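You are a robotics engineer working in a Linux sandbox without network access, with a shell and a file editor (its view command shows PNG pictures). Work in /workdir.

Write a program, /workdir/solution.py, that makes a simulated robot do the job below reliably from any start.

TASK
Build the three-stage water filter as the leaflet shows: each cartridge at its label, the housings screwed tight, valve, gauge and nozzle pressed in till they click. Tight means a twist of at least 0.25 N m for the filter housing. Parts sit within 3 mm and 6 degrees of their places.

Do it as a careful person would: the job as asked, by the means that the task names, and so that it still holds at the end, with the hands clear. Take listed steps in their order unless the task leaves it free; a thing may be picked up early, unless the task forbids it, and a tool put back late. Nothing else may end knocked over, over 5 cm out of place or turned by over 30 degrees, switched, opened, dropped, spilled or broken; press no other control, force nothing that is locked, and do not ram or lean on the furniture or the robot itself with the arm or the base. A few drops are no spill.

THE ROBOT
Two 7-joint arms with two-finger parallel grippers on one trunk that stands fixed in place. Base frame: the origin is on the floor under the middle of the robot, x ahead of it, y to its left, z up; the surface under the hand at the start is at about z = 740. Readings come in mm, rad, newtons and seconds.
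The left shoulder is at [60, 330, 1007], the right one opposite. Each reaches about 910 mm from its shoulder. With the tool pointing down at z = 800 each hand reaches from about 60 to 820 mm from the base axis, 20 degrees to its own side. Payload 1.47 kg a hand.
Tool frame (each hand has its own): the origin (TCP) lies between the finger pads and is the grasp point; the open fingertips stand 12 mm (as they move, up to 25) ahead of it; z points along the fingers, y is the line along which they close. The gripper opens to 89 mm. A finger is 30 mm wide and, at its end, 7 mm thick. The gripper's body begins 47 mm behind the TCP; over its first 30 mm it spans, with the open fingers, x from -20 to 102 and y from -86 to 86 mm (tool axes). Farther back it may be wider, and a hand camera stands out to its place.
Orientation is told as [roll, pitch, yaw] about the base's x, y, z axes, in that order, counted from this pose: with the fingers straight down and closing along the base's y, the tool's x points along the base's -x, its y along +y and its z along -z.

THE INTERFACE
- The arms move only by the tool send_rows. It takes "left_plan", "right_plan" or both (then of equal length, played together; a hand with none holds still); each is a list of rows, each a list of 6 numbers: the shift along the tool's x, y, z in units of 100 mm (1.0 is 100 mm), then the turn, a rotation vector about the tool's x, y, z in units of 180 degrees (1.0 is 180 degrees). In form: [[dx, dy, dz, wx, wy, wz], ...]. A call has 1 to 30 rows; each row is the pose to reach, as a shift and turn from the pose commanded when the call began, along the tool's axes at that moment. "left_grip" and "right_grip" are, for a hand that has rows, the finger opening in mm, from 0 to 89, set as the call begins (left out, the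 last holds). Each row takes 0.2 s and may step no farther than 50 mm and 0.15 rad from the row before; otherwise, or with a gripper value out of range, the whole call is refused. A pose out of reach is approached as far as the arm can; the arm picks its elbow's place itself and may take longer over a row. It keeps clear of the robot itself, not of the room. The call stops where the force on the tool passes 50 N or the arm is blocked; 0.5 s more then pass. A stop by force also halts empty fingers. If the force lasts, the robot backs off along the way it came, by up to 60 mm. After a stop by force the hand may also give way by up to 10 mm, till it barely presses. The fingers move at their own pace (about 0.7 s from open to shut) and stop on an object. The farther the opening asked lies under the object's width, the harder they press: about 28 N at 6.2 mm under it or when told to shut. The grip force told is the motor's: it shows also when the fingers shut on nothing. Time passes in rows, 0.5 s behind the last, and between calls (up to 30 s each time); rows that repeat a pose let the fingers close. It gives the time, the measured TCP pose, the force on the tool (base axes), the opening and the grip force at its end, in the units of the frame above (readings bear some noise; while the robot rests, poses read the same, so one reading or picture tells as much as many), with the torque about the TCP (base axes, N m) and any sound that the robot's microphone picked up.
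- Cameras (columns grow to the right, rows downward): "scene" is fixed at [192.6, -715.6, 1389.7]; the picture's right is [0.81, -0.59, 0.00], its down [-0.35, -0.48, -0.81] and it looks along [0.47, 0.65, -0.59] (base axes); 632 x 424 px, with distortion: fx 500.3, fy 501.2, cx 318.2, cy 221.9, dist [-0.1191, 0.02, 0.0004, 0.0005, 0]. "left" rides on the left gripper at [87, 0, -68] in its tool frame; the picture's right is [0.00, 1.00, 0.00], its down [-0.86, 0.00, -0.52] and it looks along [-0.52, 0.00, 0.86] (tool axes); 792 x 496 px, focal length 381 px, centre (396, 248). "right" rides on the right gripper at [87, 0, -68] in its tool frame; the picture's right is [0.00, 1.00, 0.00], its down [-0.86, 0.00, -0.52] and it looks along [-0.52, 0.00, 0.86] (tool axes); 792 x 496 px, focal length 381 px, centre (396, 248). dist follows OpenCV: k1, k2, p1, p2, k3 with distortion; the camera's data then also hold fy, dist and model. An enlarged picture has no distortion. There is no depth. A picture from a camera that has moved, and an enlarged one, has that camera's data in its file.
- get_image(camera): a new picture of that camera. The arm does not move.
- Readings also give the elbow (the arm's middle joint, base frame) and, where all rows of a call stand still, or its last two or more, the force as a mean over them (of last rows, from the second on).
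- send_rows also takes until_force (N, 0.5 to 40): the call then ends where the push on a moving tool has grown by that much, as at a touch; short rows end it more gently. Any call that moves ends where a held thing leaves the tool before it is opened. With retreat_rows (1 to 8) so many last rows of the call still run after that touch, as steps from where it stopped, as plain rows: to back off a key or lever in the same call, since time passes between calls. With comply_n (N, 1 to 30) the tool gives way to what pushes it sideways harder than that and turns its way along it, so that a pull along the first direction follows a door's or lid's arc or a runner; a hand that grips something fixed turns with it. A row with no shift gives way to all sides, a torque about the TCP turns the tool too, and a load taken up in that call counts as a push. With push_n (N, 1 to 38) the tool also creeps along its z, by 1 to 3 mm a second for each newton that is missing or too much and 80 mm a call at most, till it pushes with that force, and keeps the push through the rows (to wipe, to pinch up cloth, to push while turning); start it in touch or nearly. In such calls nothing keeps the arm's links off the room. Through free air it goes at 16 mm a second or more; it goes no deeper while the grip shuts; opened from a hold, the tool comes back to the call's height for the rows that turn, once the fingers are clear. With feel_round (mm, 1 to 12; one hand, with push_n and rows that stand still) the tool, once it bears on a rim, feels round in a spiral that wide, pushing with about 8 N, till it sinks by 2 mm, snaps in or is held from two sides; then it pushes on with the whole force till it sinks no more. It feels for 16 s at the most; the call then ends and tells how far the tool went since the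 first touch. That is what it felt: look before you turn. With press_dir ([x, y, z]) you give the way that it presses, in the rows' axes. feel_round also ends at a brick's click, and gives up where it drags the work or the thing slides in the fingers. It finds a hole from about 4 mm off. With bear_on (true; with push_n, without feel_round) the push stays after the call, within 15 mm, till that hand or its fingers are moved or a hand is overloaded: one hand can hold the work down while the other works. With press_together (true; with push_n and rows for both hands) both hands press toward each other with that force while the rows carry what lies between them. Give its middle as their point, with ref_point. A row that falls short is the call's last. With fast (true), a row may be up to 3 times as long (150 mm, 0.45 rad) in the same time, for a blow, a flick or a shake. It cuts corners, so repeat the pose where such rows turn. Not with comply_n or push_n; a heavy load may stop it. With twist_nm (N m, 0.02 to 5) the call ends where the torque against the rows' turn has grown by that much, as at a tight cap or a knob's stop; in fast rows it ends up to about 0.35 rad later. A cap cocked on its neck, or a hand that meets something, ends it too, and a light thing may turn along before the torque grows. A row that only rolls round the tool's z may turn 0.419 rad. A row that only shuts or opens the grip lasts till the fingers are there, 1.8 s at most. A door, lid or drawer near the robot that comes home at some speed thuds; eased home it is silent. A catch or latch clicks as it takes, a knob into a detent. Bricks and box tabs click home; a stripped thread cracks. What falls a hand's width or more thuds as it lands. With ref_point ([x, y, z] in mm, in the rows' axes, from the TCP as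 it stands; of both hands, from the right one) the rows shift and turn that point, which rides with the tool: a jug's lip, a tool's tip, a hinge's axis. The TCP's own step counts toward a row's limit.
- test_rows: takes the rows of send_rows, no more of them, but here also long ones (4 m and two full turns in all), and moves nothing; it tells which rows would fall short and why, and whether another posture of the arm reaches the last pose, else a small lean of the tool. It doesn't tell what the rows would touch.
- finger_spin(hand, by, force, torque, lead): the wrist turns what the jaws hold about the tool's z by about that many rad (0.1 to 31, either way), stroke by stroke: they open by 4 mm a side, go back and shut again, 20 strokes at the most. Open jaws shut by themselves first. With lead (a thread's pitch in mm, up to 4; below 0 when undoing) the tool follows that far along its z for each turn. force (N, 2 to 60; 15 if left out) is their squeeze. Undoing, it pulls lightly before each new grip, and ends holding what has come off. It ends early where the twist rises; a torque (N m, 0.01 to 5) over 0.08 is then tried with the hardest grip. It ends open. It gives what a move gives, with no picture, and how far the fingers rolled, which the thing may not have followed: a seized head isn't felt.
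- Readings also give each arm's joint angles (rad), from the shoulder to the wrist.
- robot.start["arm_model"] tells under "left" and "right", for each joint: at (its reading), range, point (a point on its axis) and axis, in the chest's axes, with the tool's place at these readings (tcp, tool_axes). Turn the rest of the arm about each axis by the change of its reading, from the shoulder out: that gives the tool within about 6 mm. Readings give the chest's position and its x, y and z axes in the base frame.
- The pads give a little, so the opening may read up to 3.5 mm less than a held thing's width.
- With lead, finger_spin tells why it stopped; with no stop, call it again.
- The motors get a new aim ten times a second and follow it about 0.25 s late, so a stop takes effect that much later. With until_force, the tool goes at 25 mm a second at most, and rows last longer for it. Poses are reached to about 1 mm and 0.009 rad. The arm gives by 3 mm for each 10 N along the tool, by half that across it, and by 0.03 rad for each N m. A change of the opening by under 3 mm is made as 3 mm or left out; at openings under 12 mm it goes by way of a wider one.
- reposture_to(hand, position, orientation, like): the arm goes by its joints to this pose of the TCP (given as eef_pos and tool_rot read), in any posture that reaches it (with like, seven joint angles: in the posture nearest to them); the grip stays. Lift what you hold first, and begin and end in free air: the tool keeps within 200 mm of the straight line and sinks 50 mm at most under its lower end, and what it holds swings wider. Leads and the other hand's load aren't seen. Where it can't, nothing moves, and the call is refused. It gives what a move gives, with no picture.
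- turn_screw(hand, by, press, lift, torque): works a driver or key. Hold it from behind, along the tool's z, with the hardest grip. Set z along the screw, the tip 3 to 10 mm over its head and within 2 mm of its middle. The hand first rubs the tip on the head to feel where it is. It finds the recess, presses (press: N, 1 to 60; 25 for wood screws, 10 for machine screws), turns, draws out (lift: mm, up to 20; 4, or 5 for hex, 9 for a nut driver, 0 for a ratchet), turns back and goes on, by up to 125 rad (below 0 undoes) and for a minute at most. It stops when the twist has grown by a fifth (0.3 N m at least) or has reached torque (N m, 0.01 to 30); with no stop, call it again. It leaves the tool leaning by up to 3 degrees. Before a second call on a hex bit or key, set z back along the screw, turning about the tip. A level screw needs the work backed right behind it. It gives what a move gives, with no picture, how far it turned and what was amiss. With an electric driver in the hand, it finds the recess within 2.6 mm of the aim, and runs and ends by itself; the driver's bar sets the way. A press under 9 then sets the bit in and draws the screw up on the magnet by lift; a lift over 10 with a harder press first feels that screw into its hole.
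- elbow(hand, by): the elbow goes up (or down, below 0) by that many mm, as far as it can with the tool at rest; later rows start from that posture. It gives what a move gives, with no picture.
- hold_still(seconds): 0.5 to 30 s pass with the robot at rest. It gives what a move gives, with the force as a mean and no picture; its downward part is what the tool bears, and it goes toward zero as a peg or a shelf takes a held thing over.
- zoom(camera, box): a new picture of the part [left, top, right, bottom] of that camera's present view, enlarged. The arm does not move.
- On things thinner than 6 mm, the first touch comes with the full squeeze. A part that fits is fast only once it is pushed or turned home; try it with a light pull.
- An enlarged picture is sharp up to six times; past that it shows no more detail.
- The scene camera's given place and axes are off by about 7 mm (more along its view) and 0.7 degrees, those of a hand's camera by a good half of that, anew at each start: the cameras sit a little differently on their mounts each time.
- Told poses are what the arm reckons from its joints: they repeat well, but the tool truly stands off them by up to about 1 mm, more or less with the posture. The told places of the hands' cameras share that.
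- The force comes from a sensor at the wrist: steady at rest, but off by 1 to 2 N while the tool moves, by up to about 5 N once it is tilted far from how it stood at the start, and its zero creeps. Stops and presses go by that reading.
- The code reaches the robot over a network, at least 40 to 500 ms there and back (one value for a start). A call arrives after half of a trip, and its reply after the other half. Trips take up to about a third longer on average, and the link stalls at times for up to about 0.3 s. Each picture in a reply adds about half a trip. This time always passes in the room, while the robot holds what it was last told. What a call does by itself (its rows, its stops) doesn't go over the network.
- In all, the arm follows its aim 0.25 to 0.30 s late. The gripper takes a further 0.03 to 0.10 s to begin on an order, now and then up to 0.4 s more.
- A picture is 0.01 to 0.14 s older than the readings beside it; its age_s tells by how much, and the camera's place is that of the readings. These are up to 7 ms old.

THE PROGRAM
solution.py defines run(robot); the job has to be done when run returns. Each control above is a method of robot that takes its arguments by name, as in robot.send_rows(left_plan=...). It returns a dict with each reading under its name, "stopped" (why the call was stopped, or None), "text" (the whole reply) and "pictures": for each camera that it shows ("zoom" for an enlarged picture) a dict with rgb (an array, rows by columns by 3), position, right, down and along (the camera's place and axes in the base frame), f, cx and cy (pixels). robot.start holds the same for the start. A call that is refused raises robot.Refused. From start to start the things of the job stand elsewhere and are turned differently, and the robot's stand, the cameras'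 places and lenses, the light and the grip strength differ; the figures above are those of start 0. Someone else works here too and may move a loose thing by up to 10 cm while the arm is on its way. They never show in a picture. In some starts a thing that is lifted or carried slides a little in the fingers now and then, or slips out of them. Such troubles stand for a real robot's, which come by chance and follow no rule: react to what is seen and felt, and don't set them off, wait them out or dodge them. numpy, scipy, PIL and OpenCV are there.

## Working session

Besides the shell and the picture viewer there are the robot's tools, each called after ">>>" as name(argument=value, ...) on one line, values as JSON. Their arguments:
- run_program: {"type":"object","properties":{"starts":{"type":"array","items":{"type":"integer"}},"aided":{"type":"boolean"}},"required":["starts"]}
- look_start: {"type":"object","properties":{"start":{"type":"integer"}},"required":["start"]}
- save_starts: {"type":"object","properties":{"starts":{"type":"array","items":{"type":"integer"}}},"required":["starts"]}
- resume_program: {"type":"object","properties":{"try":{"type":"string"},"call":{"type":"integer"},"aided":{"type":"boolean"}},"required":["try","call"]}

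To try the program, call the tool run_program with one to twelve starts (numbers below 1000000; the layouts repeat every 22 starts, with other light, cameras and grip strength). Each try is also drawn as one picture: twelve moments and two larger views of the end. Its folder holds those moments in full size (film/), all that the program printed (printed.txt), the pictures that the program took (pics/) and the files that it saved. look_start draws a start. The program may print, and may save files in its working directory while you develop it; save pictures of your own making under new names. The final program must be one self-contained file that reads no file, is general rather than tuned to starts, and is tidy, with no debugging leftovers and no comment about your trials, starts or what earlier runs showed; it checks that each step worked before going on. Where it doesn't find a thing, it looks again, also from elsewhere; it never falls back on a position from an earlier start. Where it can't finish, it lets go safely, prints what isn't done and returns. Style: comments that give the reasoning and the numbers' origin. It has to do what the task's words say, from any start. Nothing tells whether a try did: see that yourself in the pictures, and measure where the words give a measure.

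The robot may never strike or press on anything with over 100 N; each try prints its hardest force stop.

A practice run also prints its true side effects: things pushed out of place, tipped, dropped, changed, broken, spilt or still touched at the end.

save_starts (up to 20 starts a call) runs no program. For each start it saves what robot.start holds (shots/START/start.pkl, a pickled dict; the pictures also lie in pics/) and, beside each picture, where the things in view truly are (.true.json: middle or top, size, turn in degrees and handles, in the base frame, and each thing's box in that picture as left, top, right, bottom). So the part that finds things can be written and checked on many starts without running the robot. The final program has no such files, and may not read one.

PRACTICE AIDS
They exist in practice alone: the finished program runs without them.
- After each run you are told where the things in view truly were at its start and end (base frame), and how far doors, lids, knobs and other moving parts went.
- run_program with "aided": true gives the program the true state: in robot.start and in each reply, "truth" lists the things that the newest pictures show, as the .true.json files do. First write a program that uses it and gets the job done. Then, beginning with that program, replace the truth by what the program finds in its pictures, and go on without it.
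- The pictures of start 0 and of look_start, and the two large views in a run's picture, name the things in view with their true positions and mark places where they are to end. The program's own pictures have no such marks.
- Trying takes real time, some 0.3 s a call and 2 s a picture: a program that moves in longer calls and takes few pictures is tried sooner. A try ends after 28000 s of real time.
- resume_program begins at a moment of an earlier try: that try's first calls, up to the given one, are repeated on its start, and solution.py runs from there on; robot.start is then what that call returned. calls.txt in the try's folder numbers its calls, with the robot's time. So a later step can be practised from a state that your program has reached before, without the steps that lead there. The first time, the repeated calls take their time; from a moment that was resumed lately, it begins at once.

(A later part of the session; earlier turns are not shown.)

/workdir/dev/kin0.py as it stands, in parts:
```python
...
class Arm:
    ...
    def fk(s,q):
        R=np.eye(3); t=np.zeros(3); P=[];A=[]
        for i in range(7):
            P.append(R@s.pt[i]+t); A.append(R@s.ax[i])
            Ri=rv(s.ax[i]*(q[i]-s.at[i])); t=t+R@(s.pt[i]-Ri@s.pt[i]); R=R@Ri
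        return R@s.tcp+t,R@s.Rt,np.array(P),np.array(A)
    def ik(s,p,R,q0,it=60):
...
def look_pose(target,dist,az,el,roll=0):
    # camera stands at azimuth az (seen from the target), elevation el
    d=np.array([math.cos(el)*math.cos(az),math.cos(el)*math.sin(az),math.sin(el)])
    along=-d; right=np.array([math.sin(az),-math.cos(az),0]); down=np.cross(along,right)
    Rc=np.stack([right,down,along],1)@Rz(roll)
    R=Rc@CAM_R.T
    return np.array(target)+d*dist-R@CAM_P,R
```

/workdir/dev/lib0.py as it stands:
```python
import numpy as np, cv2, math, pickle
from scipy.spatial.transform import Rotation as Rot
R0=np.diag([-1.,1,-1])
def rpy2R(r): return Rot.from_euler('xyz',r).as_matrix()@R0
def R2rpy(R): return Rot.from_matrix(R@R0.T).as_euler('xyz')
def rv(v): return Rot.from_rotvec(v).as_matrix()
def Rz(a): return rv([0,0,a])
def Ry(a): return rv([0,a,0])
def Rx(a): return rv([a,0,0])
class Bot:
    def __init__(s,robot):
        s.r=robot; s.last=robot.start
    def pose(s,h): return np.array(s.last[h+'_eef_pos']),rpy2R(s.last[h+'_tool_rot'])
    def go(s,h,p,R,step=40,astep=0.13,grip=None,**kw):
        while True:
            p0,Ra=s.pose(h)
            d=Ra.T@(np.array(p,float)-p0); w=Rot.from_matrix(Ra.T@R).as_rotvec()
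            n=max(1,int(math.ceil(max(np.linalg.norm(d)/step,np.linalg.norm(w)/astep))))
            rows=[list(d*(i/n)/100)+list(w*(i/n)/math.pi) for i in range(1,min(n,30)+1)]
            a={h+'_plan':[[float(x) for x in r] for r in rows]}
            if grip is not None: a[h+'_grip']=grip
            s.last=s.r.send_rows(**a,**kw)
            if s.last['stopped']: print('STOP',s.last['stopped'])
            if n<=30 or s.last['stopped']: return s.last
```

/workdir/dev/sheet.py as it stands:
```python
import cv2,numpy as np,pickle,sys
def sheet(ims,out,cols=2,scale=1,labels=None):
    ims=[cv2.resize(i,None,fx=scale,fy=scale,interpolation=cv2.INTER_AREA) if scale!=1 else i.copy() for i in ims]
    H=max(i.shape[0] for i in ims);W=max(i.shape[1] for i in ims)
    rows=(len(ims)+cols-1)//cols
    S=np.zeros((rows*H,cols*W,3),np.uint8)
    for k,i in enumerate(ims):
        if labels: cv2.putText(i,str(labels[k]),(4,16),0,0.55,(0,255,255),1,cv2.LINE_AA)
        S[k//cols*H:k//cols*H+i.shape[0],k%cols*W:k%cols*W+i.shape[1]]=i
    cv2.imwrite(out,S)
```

View /workdir/v/a.png

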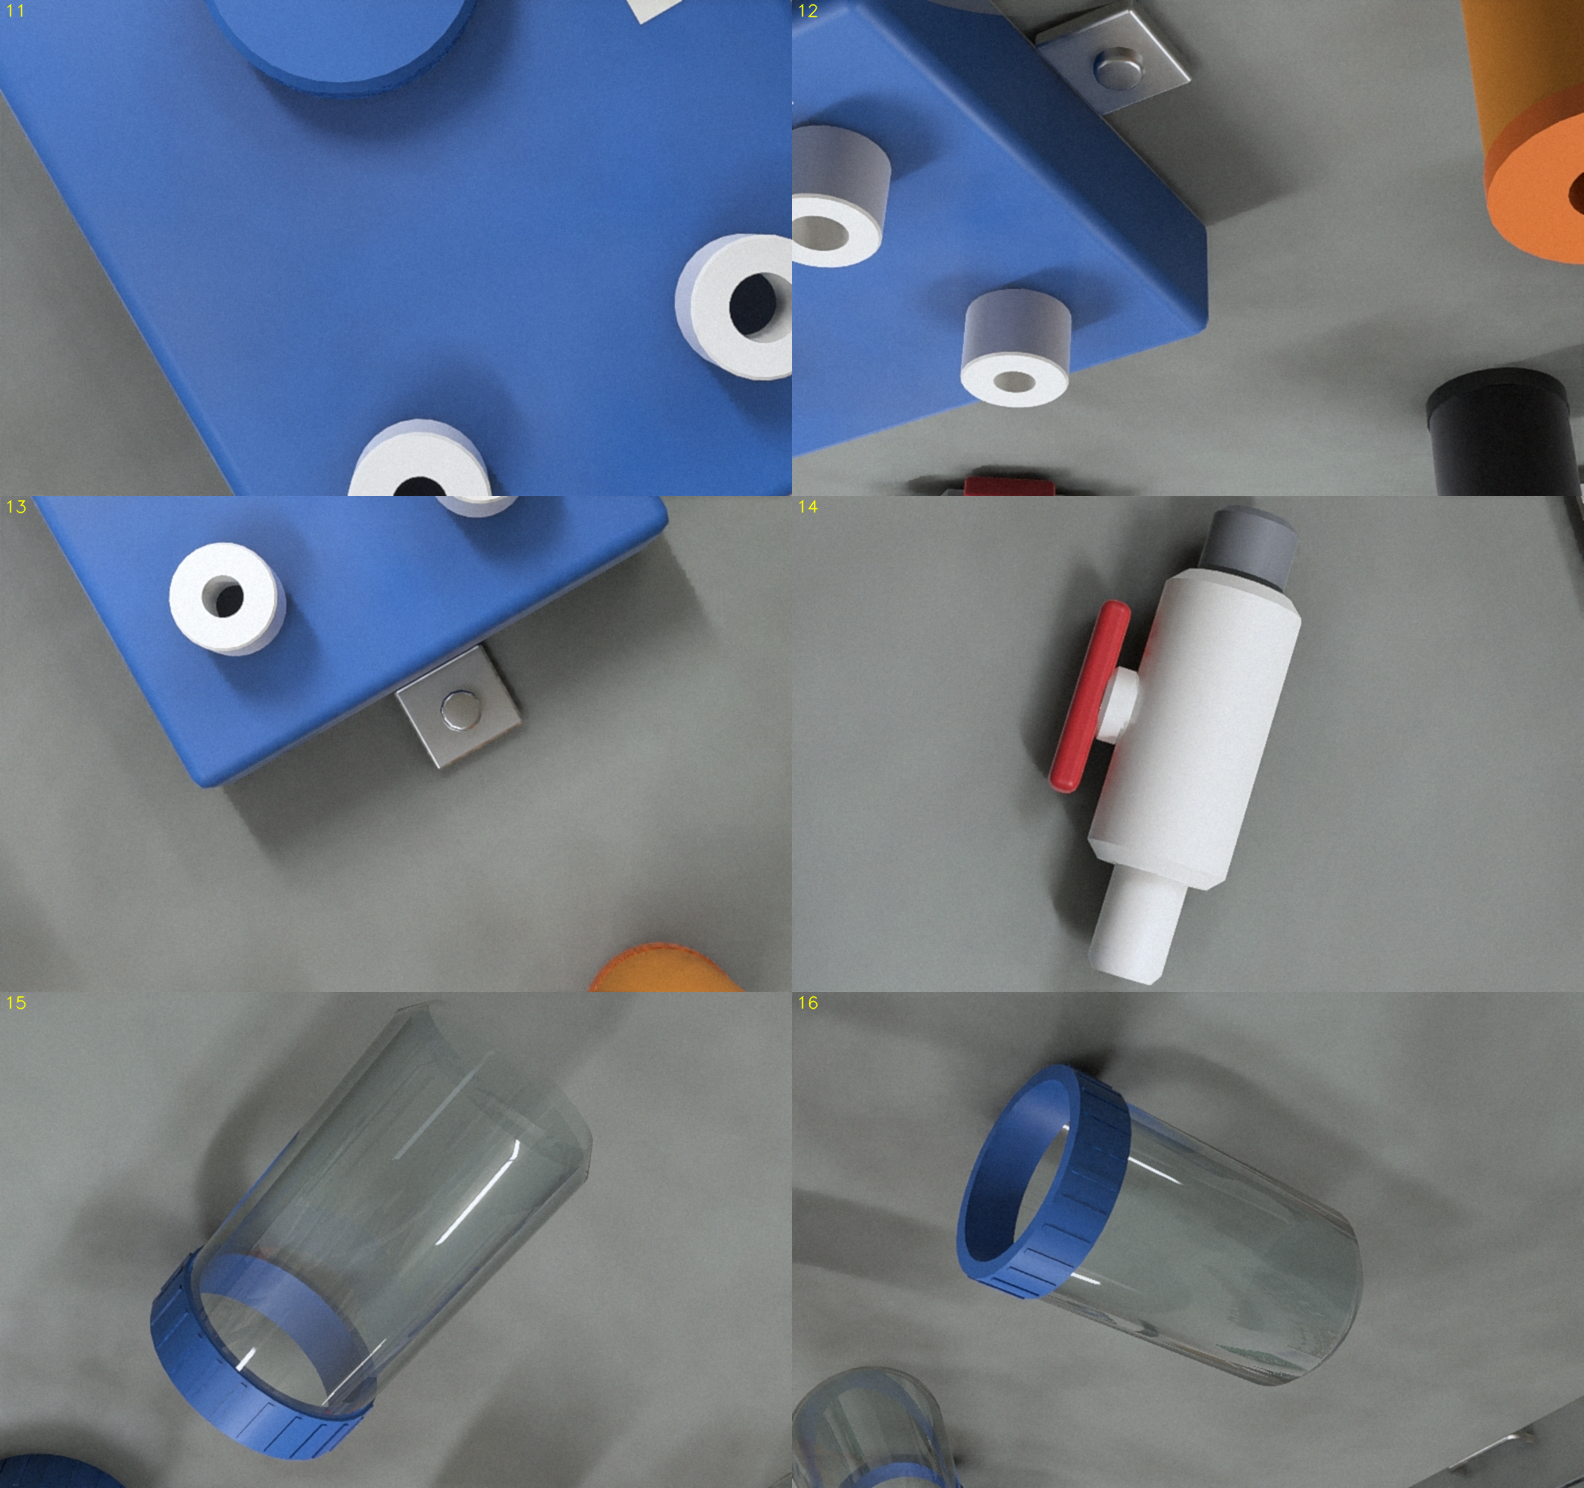

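View /workdir/v/b.png

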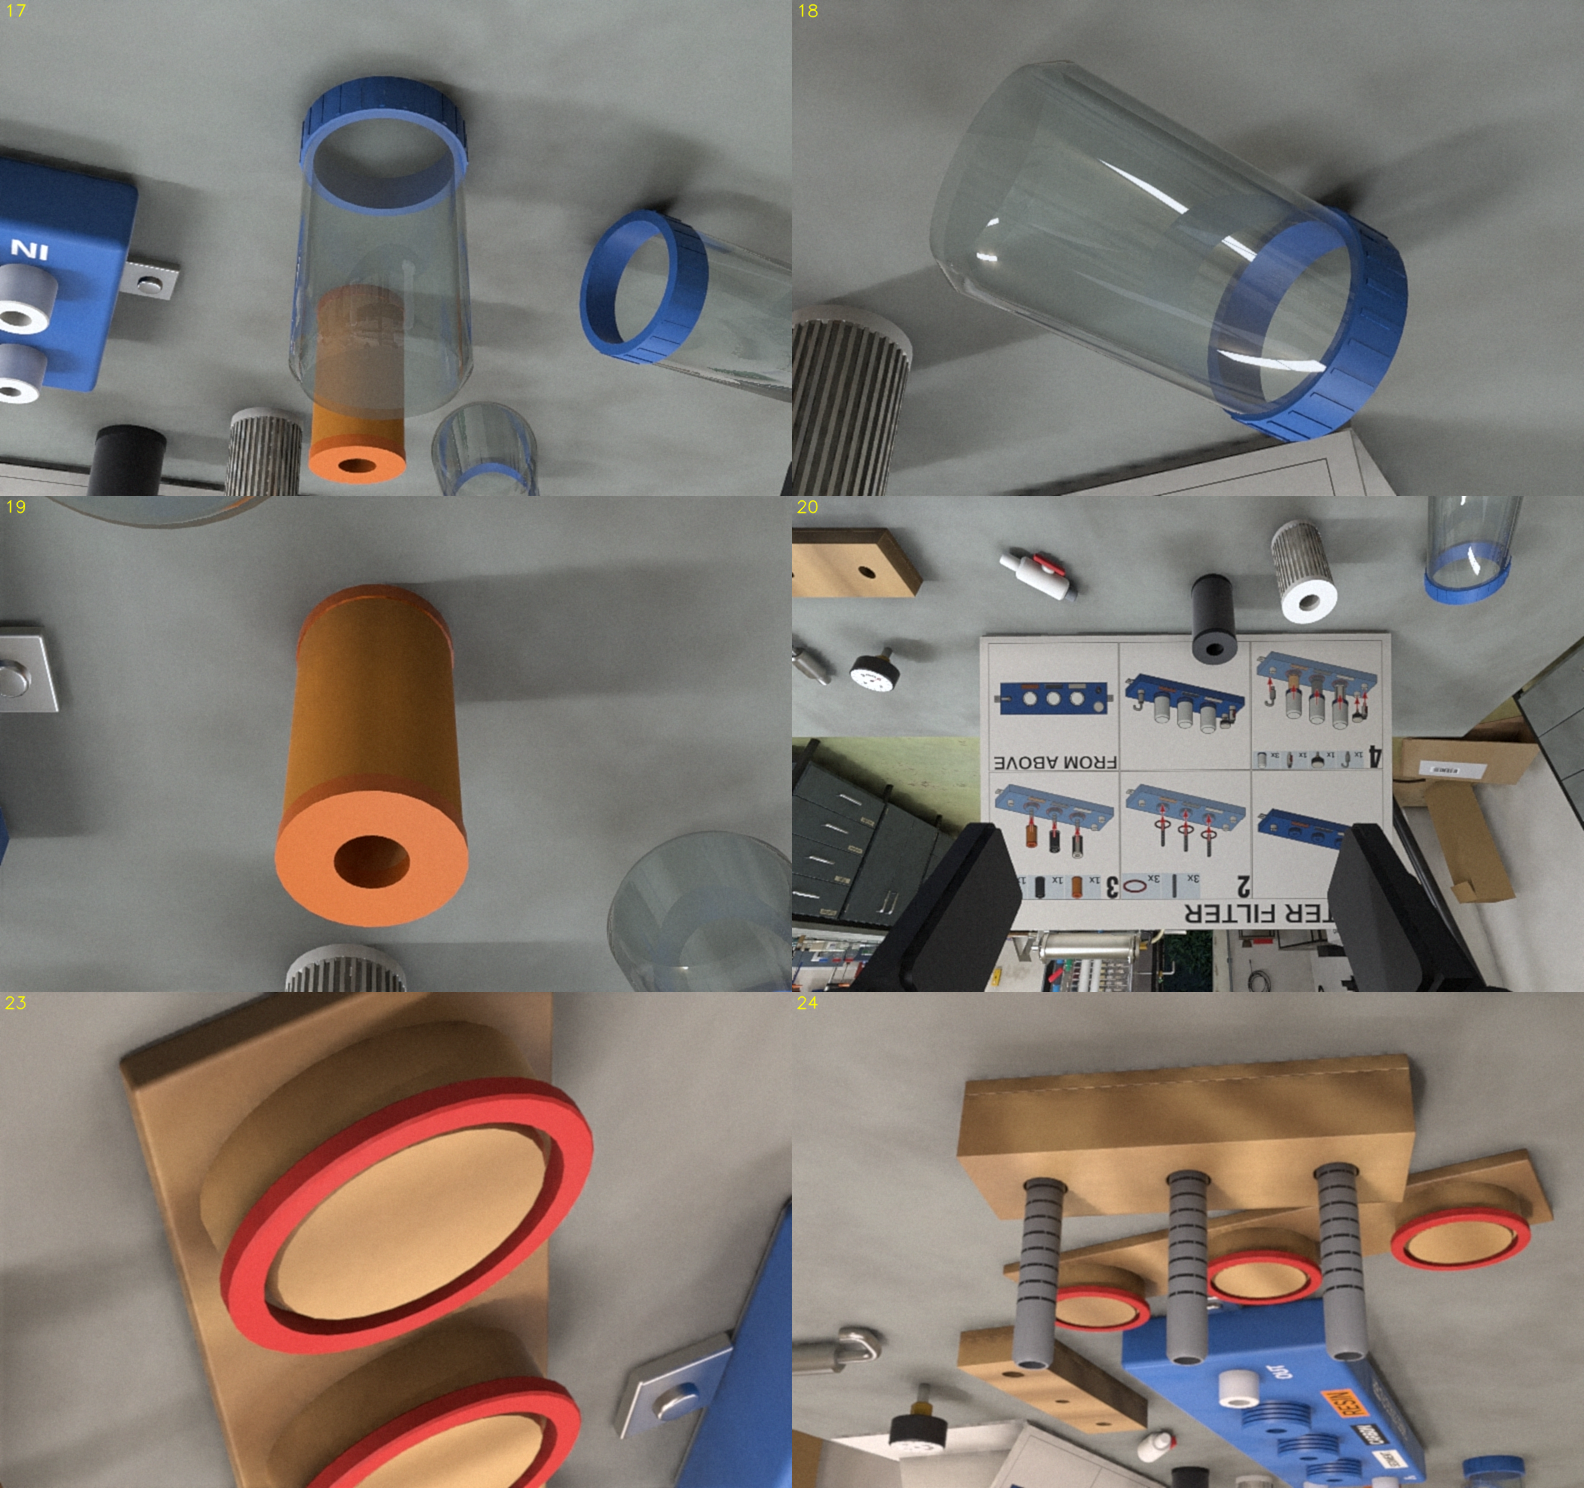

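View /workdir/v/c.png

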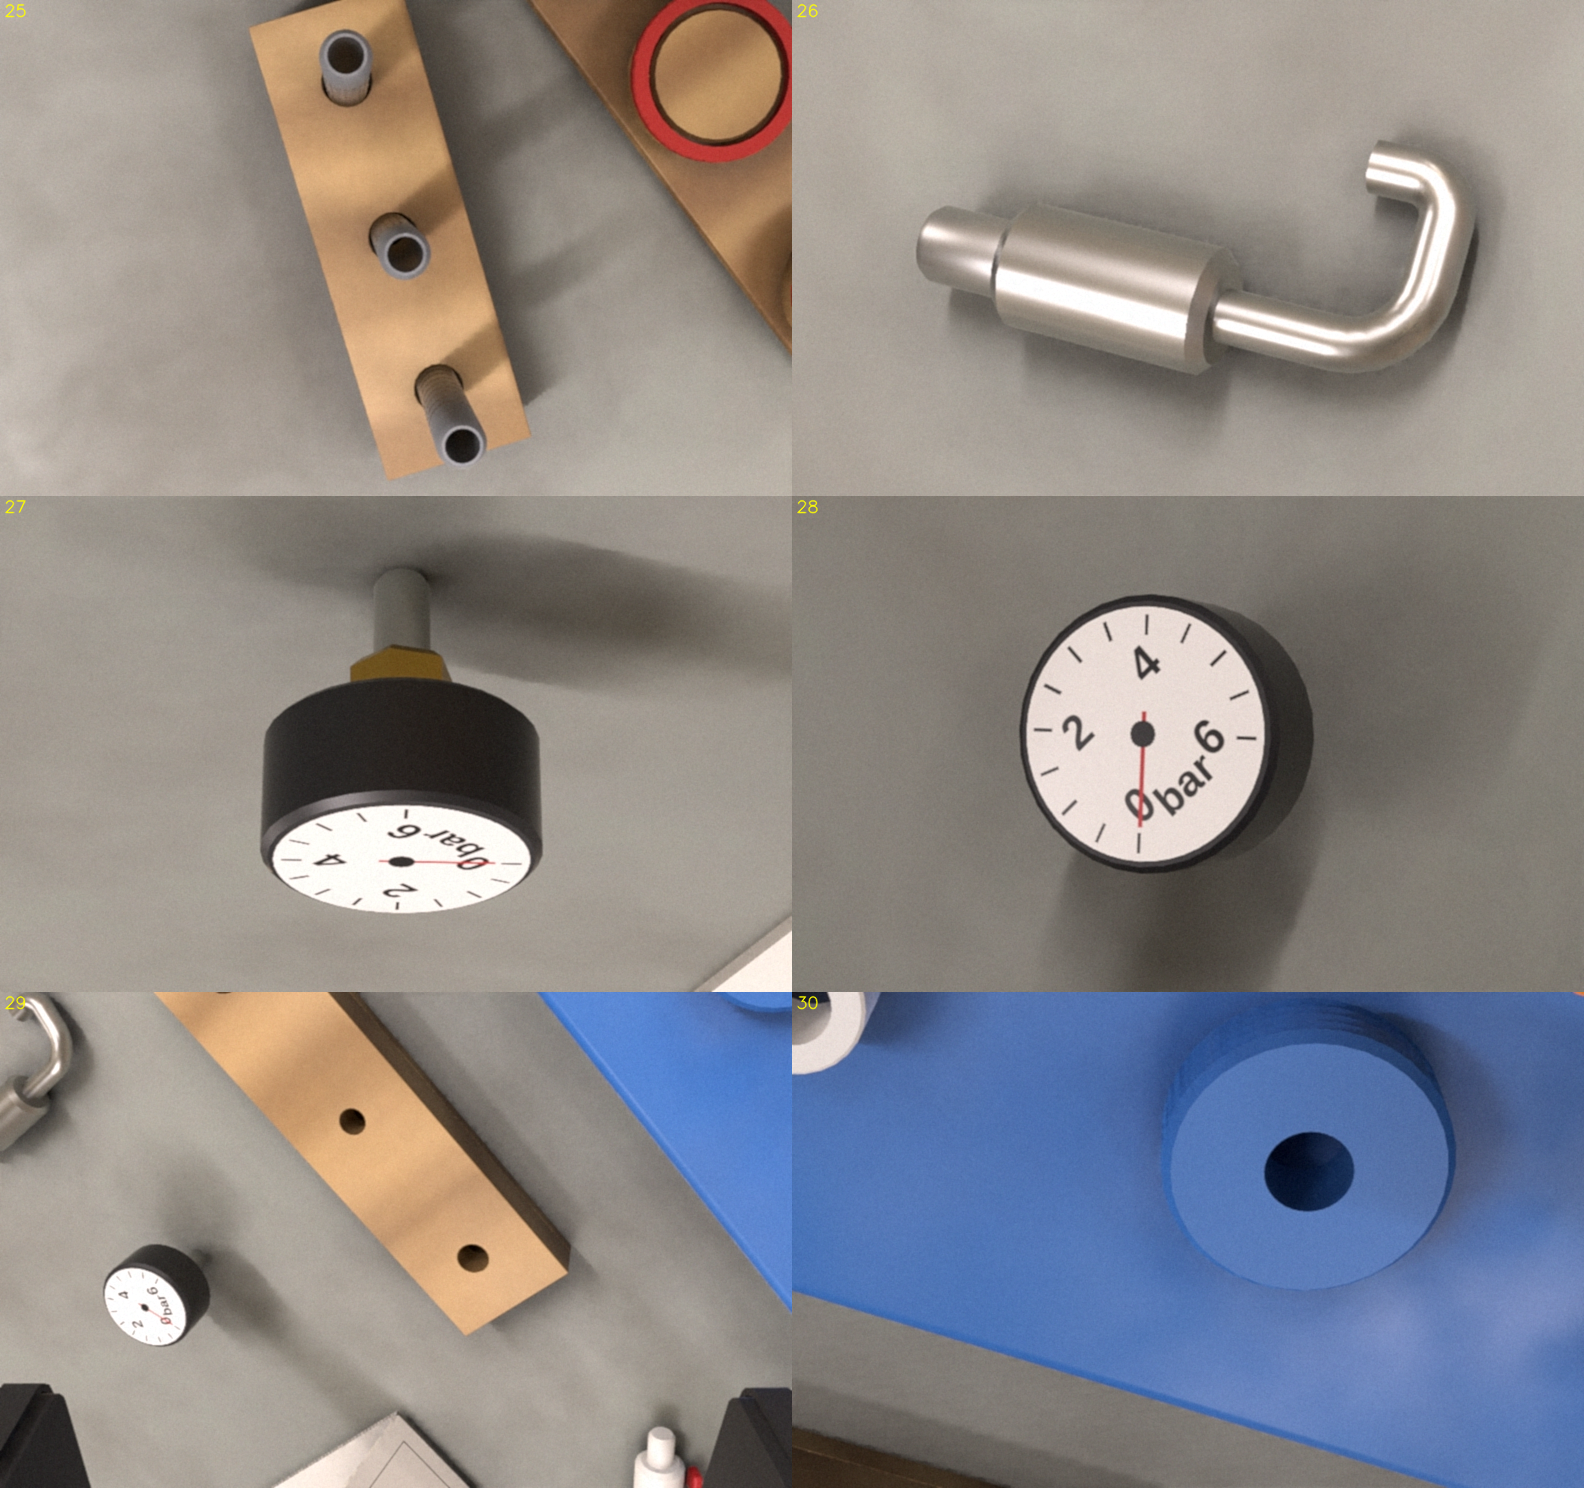

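```bash
cd /workdir; python3 - <<'E'
import sys; sys.path.insert(0,'/workdir/dev')
from sheet import *
L=pickle.load(open('/workdir/runs/006_start0/log.pkl','rb'))
im=[np.ascontiguousarray(l[2]['rgb'][...,::-1]) for l in L]
z=cv2.imread('runs/004_start0/pics/004_zoom.png')[::-1,::-1]; z2=cv2.imread('runs/004_start0/pics/005_zoom.png')[::-1,::-1]
sheet([im[10],im[22],cv2.resize(z[50:200,120:440],None,fx=2.45,fy=2.45,interpolation=cv2.INTER_CUBIC),cv2.resize(z2[10:200,500:792],None,fx=2.6,fy=2.6,interpolation=cv2.INTER_CUBIC)],'/workdir/v/a.png')
E
```

```text
(no output)
```

View /workdir/v/a.png

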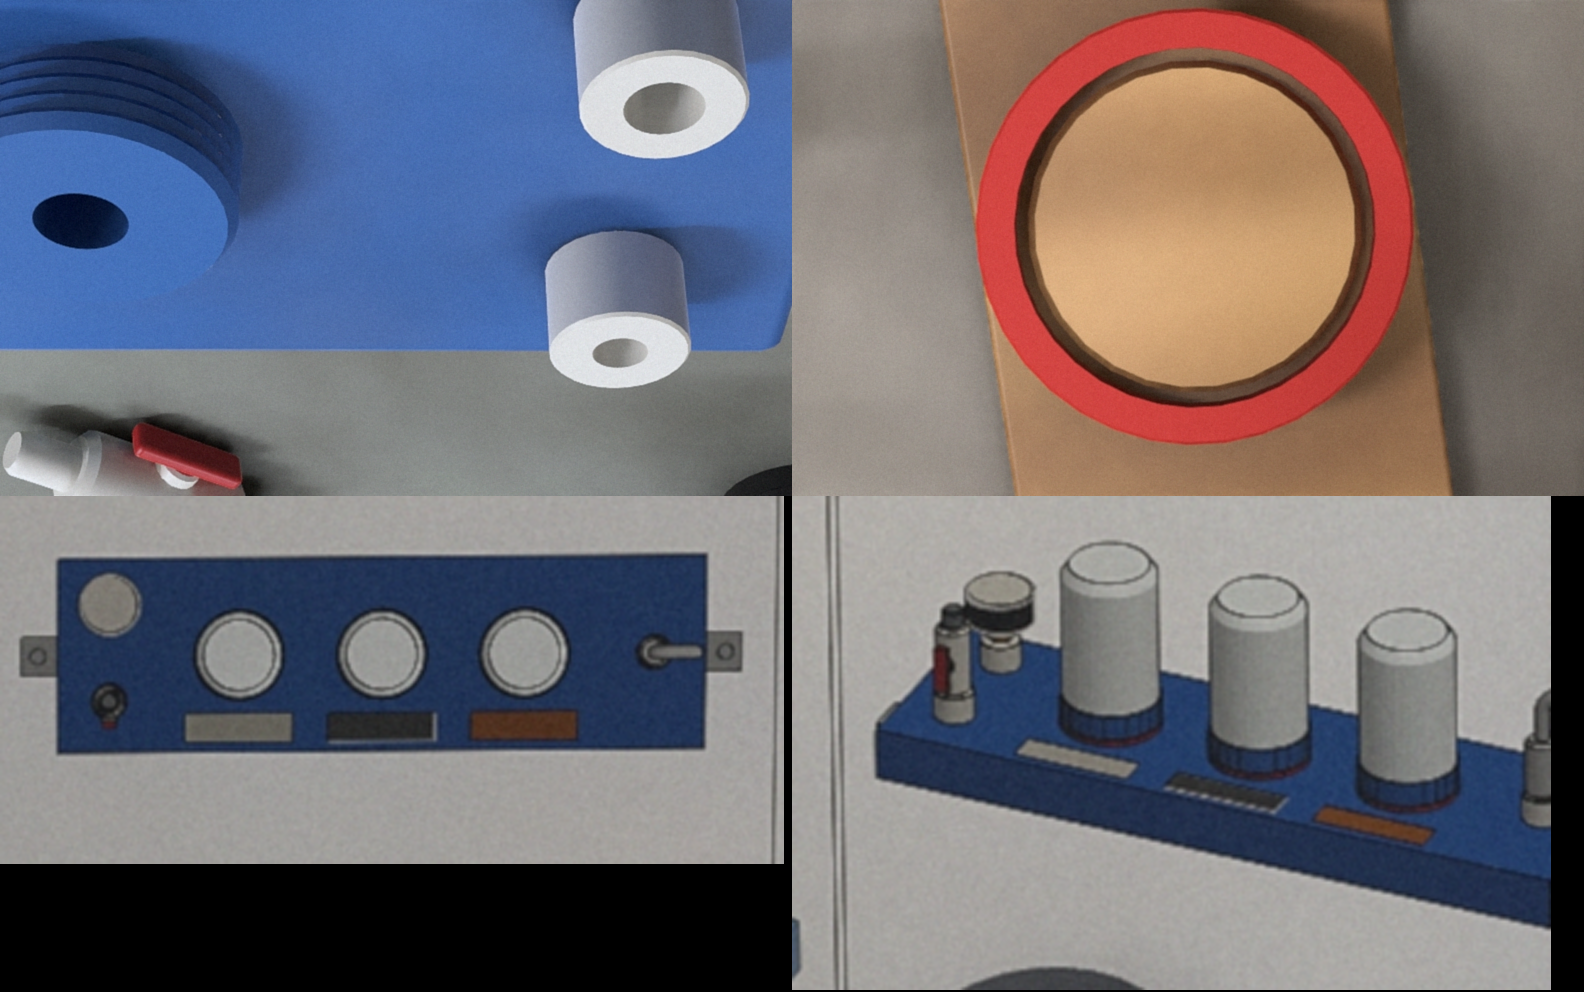

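```bash
cd /workdir; cat > dev/e2.py <<'E'
def run(robot):
    b=Bot(robot); st=robot.start
    arms={h:Arm(st['arm_model'][h],np.array(st['chest position'])) for h in('left','right')}
    log=[]
    def rep(h,p,R):
        q=arms[h].ik(np.array(p,float),R,arms[h].at)
        if q is None: print('noik',h,p); return False
        try: b.last=robot.reposture_to(hand=h,position=[float(x) for x in p],orientation=[float(x) for x in R2rpy(R)],like=[float(x) for x in q])
        except robot.Refused as e: print('refused',e); return False
        return True
    def shot(h,name,z=None):
        if z: pic=robot.zoom(camera=h,box=[int(396-396/z),int(248-248/z),int(396+396/z),int(248+248/z)])['pictures']['zoom']
        else: pic=robot.get_image(camera=h)['pictures'][h]
        log.append((name,h,pic,{k:v for k,v in b.last.items() if k not in('pictures','truth','text')}))
    # left camera looks at the right gripper
    P=np.array([450,-230,950.])
    p,R=look_pose(P+[0,0,120],480,math.pi/2,0.12,math.pi)
    print(p,R)
    rep('right',P,R0)
    if not rep('left',p,R):
        p,R=look_pose(P+[0,0,120],480,math.pi/2,0.2,0); rep('left',p,R)
    shot('left','side'); shot('left','side',2)
    for g in (56,19):
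        pass
    rep('right',P,Rz(-math.pi/2)@R0); shot('left','front89',2)
    for g in (56,19,0):
        b.go('right',P,Rz(-math.pi/2)@R0,grip=g); b.last=robot.hold_still(seconds=1.0); print(g,b.last['right_grip_width']); shot('left',f'front{g}',2); shot('right',f'own{g}')
    b.go('right',P,Rz(-math.pi/2)@R0,grip=89)
    rep('right',P,Rz(math.pi)@R0); shot('left','side2',2)
    # elbow behaviour under rows
    b.go('left',[300,450,1100],b.pose('left')[1]); rep('left',[300,450,1100],R0)
    for p,R in [([600,-200,950],Rz(math.pi)@R0),([660,-50,900],Rz(math.pi)@R0),([660,50,900],Rz(math.pi)@R0),([660,120,900],Rz(math.pi)@R0),([700,-250,900],Ry(-0.7)@Rz(math.pi)@R0),([880,-250,830],Ry(-0.7)@Rz(math.pi)@R0),([500,-250,900],Ry(-1.2)@Rz(math.pi)@R0),([600,-150,900],Ry(-1.57)@Rz(math.pi)@R0),([500,-150,900],Rx(0.8)@Rz(math.pi)@R0),([500,-150,900],Rx(-0.8)@Rz(math.pi)@R0),([500,-150,900],Ry(0.6)@Rz(math.pi)@R0)]:
        t0=b.last['time']; r=b.go('right',p,R); q=np.array(r['right_joint angles']); f=arms['right'].fk(q)
        print(p,np.round(b.pose('right')[0]-p,1),round(np.linalg.norm(Rot.from_matrix(R.T@b.pose('right')[1]).as_rotvec()),3),q,r['right_elbow'],'fkerr',np.round(f[0]-b.pose('right')[0],1),'ext',round(np.linalg.norm(f[2][5]-f[2][0])),round(r['time']-t0,1),r['right_wrist_force'],[l for l in r['text'].split('\n') if not l.startswith(('left','right','chest','time'))])
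    r=robot.test_rows(right_plan=[[0,0,-3,0,0,0],[-5,0,0,0,0,0]]); print(r)
    pickle.dump(log,open('log.pkl','wb'))
E
cat dev/lib0.py dev/kin0.py dev/e2.py > solution.py
python3 - <<'E'
import pickle,numpy as np,sys
exec(open('/workdir/dev/lib0.py').read())
for s in range(0,22,2):
    d=pickle.load(open(f'/workdir/shots/{s}/start.pkl','rb'))
    for h in('left','right'):
        p=d['pictures'][h]; R=rpy2R(d[h+'_tool_rot']); Rc=np.stack([p['right'],p['down'],p['along']],1)
        print(s,h,np.round(R.T@(p['position']-d[h+'_eef_pos']),1),np.round(R.T@p['along'],4),p['f'],p['cx'],p['cy'],'dist' in p,p['rgb'].shape,end=' | ')
    print()
E
```

```text
0 left [ 86.6  -0.2 -67.6] [-5.179e-01  6.000e-04  8.555e-01] 381.2 396.0 248.0 False (496, 792, 3) | 0 right [ 85.7   0.3 -67.9] [-5.173e-01  1.000e-04  8.558e-01] 381.2 396.0 248.0 False (496, 792, 3) | 
2 left [ 86.4   0.1 -67.6] [-0.5171 -0.0015  0.8559] 381.2 396.0 248.0 False (496, 792, 3) | 2 right [ 85.4  -0.1 -68.3] [-5.165e-01  5.000e-04  8.564e-01] 381.2 396.0 248.0 False (496, 792, 3) | 
4 left [ 86.3   0.  -67.5] [-5.164e-01 -1.000e-04  8.564e-01] 381.2 396.0 248.0 False (496, 792, 3) | 4 right [ 86.    0.4 -67.8] [-5.167e-01  3.000e-04  8.561e-01] 381.2 396.0 248.0 False (496, 792, 3) | 
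6 left [ 86.6  -0.1 -67.5] [-5.163e-01  7.000e-04  8.564e-01] 381.2 396.0 248.0 False (496, 792, 3) | 6 right [ 86.8  -0.8 -68. ] [-0.5173  0.0014  0.8558] 381.2 396.0 248.0 False (496, 792, 3) | 
8 left [ 86.9  -0.1 -67.9] [-5.156e-01 -5.000e-04  8.568e-01] 381.2 396.0 248.0 False (496, 792, 3) | 8 right [ 87.   -0.6 -67.9] [-0.5165 -0.      0.8563] 381.2 396.0 248.0 False (496, 792, 3) | 
10 left [ 86.8  -0.4 -67.5] [-5.177e-01 -7.000e-04  8.556e-01] 381.2 396.0 248.0 False (496, 792, 3) | 10 right [ 86.4  -0.8 -68. ] [-5.174e-01 -3.000e-04  8.557e-01] 381.2 396.0 248.0 False (496, 792, 3) | 
12 left [ 86.9  -0.3 -67.6] [-0.516   0.0009  0.8566] 381.2 396.0 248.0 False (496, 792, 3) | 12 right [ 86.8  -0.6 -68.1] [-5.166e-01  1.000e-04  8.562e-01] 381.2 396.0 248.0 False (496, 792, 3) | 
14 left [ 86.5   0.1 -67.5] [-5.182e-01 -3.000e-04  8.553e-01] 381.2 396.0 248.0 False (496, 792, 3) | 14 right [ 85.9   1.  -68. ] [-5.184e-01 -2.000e-04  8.551e-01] 381.2 396.0 248.0 False (496, 792, 3) | 
16 left [ 86.6  -0.1 -67.7] [-5.182e-01  8.000e-04  8.553e-01] 381.2 396.0 248.0 False (496, 792, 3) | 16 right [ 86.   -0.3 -68.3] [-0.5182  0.0009  0.8553] 381.2 396.0 248.0 False (496, 792, 3) | 
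18 left [ 86.4  -0.5 -67.6] [-0.5174 -0.001   0.8558] 381.2 396.0 248.0 False (496, 792, 3) | 18 right [ 85.4   0.1 -67.5] [-0.5169 -0.001   0.8561] 381.2 396.0 248.0 False (496, 792, 3) | 
20 left [ 86.8   0.1 -67.7] [-5.163e-01  7.000e-04  8.565e-01] 381.2 396.0 248.0 False (496, 792, 3) | 20 right [ 86.8  -0.4 -68.1] [-5.156e-01  7.000e-04  8.567e-01] 381.2 396.0 248.0 False (496, 792, 3) | 
```

>>> run_program(starts=[0], aided=true)

```text
start 0: the program ran to its end; ended at 63 s after 36 calls; force stops 0; side effects: none; picture: runs/007_start0/film.png
truly, at the start (base frame, mm): seal ring middle [507.0, -322.0, 760.0], turned -82.0 degrees; core tube middle [540.0, -414.0, 790.0], turned -103.0 degrees; sediment cartridge middle [763.0, 261.0, 776.0], turned -169.0 degrees; seal ring middle [596.0, -309.0, 760.0], turned -82.0 degrees; core tube middle [588.0, -425.0, 790.0], turned -103.0 degrees; carbon cartridge middle [810.0, 196.0, 776.0], turned -28.0 degrees; seal ring middle [685.0, -296.0, 760.0], turned -82.0 degrees; core tube middle [637.0, -436.0, 790.0], turned -103.0 degrees; resin cartridge middle [635.0, 271.0, 776.0], turned -55.0 degrees; filter housing middle [549.0, 388.0, 767.0], turned 31.0 degrees; filter housing middle [526.0, 243.0, 787.0], turned -114.0 degrees; filter housing middle [735.0, 376.0, 767.0], turned 156.0 degrees; inlet valve middle [786.0, 50.0, 748.0], turned 143.0 degrees; pressure gauge middle [884.0, -150.0, 762.0], turned -117.0 degrees; outlet nozzle middle [886.0, -254.0, 747.0], turned -96.0 degrees; seal holder middle [596.0, -309.0, 750.0], turned -82.0 degrees
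truly, at the end (base frame, mm): seal ring middle [507.0, -322.0, 760.0], turned -82.0 degrees; core tube middle [540.0, -414.0, 790.0], turned -103.0 degrees; sediment cartridge middle [763.0, 261.0, 776.0], turned -169.0 degrees; seal ring middle [596.0, -309.0, 760.0], turned -82.0 degrees; core tube middle [588.0, -425.0, 790.0], turned -103.0 degrees; seal ring middle [685.0, -296.0, 760.0], turned -82.0 degrees; core tube middle [637.0, -436.0, 790.0], turned -103.0 degrees; resin cartridge middle [635.0, 271.0, 776.0], turned -55.0 degrees; filter housing middle [549.0, 388.0, 767.0], turned 31.0 degrees; filter housing middle [735.0, 376.0, 767.0], turned 156.0 degrees; pressure gauge middle [884.0, -150.0, 762.0], turned -117.0 degrees; outlet nozzle middle [886.0, -254.0, 747.0], turned -96.0 degrees; seal holder middle [596.0, -309.0, 750.0], turned -82.0 degrees; fitting block middle [775.0, -150.0, 751.0], turned 180.0 degrees; tube block middle [588.0, -425.0, 755.0], turned -103.0 degrees
 pose)', 'right hand would fall short': 'row 1, 2 (row 1: joint 1 at its end (1 is at the shoulder); short by 189.0 mm and 0.0 rad; another posture of the arm reaches the last pose)', 'truth': [{'name': 'seal ring', 'centre': [507.0, -322.0, 760.0], 'size': [56.0, 56.0, 4.0], 'yaw': -82.0, 'tilt': 0, 'foot_top_z': [758.0, 762.0]}, {'name': 'core tube', 'centre': [540.0, -414.0, 790.0], 'size': [13.0, 13.0, 88.0], 'yaw': -103.0, 'tilt': 0, 'foot_top_z': [746.0, 834.0]}, {'name': 'sediment cartridge', 'centre': [763.0, 261.0, 776.0], 'size': [38.0, 38.0, 72.0], 'yaw': -169.0, 'tilt': 0, 'foot_top_z': [740.0, 812.0]}, {'name': 'seal ring', 'centre': [596.0, -309.0, 760.0], 'size': [56.0, 56.0, 4.0], 'yaw': -82.0, 'tilt': 0, 'foot_top_z': [758.0, 762.0]}, {'name': 'core tube',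 'centre': [588.0, -425.0, 790.0], 'size': [13.0, 13.0, 88.0], 'yaw': -103.0, 'tilt': 0, 'foot_top_z': [746.0, 834.0]}, {'name': 'carbon cartridge', 'centre': [810.0, 196.0, 776.0], 'size': [38.0, 38.0, 72.0], 'yaw': -28.0, 'tilt': 0, 'foot_top_z': [740.0, 812.0]}, {'name': 'seal ring', 'centre': [685.0, -296.0, 760.0], 'size': [56.0, 56.0, 4.0], 'yaw': -82.0, 'tilt': 0, 'foot_top_z': [758.0, 762.0]}, {'name': 'core tube', 'centre': [637.0, -436.0, 790.0], 'size': [13.0, 13.0, 88.0], 'yaw': -103.0, 'tilt': 0, 'foot_top_z': [746.0, 834.0]}, {'name': 'resin cartridge', 'centre': [635.0, 271.0, 776.0], 'size': [38.0, 38.0, 72.0], 'yaw': -55.0, 'tilt': 0, 'foot_top_z': [740.0, 812.0]}, {'name': 'filter housing', 'centre': [549.0, 388.0, 767.0], 'size': [54.0, 54.0, 94.0], 'yaw': 31.0, 'tilt': 90, 'foot_top_z': [740.0, 794.0]}, {'name': 'filter housing', 'centre': [526.0, 243.0, 787.0], 'size': [54.0, 54.0, 94.0], 'yaw': -114.0, 'tilt': 0, 'foot_top_z': [740.0, 834.0]}, {'name': 'filter housing', 'centre': [735.0, 376.0, 767.0], 'size': [54.0, 54.0, 94.0], 'yaw': 156.0, 'tilt': 90, 'foot_top_z': [740.0, 794.0]}, {'name': 'inlet valve', 'centre': [786.0, 50.0, 748.0], 'size': [19.0, 26.0, 64.0], 'yaw': 143.0, 'tilt': 90, 'foot_top_z': [736.0, 761.0]}, {'name': 'pressure gauge', 'centre': [884.0, -150.0, 762.0], 'size': [38.0, 38.0, 44.0], 'yaw': -117.0, 'tilt': 0, 'foot_top_z': [740.0, 784.0]}, {'name': 'outlet nozzle', 'centre': [886.0, -254.0, 747.0], 'size': [39.0, 19.0, 81.0], 'yaw': -96.0, 'tilt': 90, 'foot_top_z': [734.0, 761.0]}, {'name': 'seal holder', 'centre': [596.0, -309.0, 750.0], 'size': [60.0, 250.0, 21.0], 'yaw': -82.0, 'tilt': 0, 'foot_top_z': [740.0, 761.0]}], 'pictures': {}}
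```

```bash
cd /workdir; cut -c1-420 runs/007_start0/printed.txt; python3 - <<'E'
import sys; sys.path.insert(0,'/workdir/dev')
from sheet import *
L=pickle.load(open('/workdir/runs/007_start0/log.pkl','rb'))
im=[np.ascontiguousarray(l[2]['rgb'][...,::-1]) for l in L]
n=[l[0] for l in L]; print(n)
k=[0,1,2,3,5,4]
sheet([im[i] for i in k],'/workdir/v/a.png',labels=[n[i] for i in k])
E
```

```text
[ 450.          149.27828883 1076.39430582] [[ 1.29973765e-16 -1.00000000e+00  7.64343936e-18]
 [ 4.11904145e-01  4.65718228e-17 -9.11227181e-01]
 [ 9.11227181e-01  1.21583992e-16  4.11904145e-01]]
refused it found no way there; nothing moved
56 56.0
19 18.9
0 0.0
[600, -200, 950] [0.3 0.  0.3] 0.003 [ 2.367 -1.14  -1.454  1.618 -1.131  1.658  0.888] [285.1, -477.0, 1135.0] fkerr [ 0.2  0.2 -0. ] ext 533 1.7 [0.1, 0.0, -0.4] []
[660, -50, 900] [-0.7 -1.   0.4] 0.002 [ 2.957 -1.216 -1.703  1.093 -1.196  1.621  0.894] [342.1, -330.0, 1102.1] fkerr [0.1 0.9 0.6] ext 611 1.9 [0.3, 0.1, 0.0] []
[660, 50, 900] [  0.3 -71.1   0.2] 0.004 [ 3.061 -1.302 -1.592  0.972 -1.335  1.702  0.909] [346.0, -300.1, 1084.1] fkerr [ 0.9 -0.9  0.3] ext 623 1.1 [-0.4, -0.2, -0.4] []
[660, 120, 900] [  -0.4 -138.3    0.4] 0.003 [ 3.068 -1.302 -1.593  0.969 -1.335  1.702  0.908] [346.0, -298.1, 1084.1] fkerr [ 0.3 -0.5  0.1] ext 623 1.0 [0.2, 0.4, 0.0] []
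[700, -250, 900] [-1.5  0.9  0. ] 0.008 [ 2.101 -1.297 -1.576  1.983 -1.95   1.08   1.121] [247.9, -547.0, 1085.9] fkerr [ 0.2 -0.6 -0.3] ext 458 2.1 [-0.1, 0.8, -0.4] []
[880, -250, 830] [ 1.2 -2.9 -0.5] 0.003 [ 2.684 -1.546 -1.698  1.005 -1.916  0.901  0.714] [346.1, -413.0, 1007.2] fkerr [0.2 0.  1. ] ext 620 2.7 [0.2, 0.6, -0.5] []
[500, -250, 900] [0.6 2.1 0.2] 0.002 [ 1.522 -1.265 -1.567  2.883 -2.772  1.175  1.749] [99.0, -611.8, 1095.0] fkerr [0.5 0.1 0.8] ext 216 3.7 [0.3, 0.6, -0.7] []
[600, -150, 900] [-1.4 -0.2  0. ] 0.004 [ 2.316 -1.009 -1.927  2.517 -3.056  1.562  2.22 ] [271.1, -486.1, 1147.1] fkerr [ 0.3 -0.2 -0. ] ext 321 2.5 [0.4, 0.7, -0.7] []
[500, -150, 900] [ 0.8  0.  -0.6] 0.004 [ 1.819 -1.288 -1.578  2.293 -0.733  0.789  0.639] [180.2, -589.9, 1087.8] fkerr [ 0. -0.  0.] ext 382 4.5 [0.5, 0.5, -0.1] []
[500, -150, 900] [ 0.9 -0.2  0.9] 0.007 [ 3.037 -0.744 -2.086  1.663 -1.025  1.89   1.143] [281.1, -307.0, 1205.0] fkerr [-0.  -0.3 -0.4] ext 525 3.4 [0.3, 0.1, -0.1] []
[500, -150, 900] [-0.6  0.6 -0.7] 0.007 [ 2.627 -1.049 -1.819  1.442 -0.578  1.827  0.846] [312.1, -414.0, 1142.0] fkerr [ 0.4 -0.3 -0.3] ext 563 2.5 [-0.1, -0.1, 0.3] []
{'stopped': None, 'text': 'right hand would fall short: row 1, 2 (row 1: joint 1 at its end (1 is at the shoulder); short by 189.0 mm and 0.0 rad; another posture of the arm reaches the last pose)', 'right hand would fall short': 'row 1, 2 (row 1: joint 1 at its end (1 is at the shoulder); short by 189.0 mm and 0.0 rad; another posture of the arm reaches the last pose)', 'truth': [{'name': 'seal ring', 'centre': [507
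['side', 'side', 'front89', 'front56', 'own56', 'front19', 'own19', 'front0', 'own0', 'side2']
```

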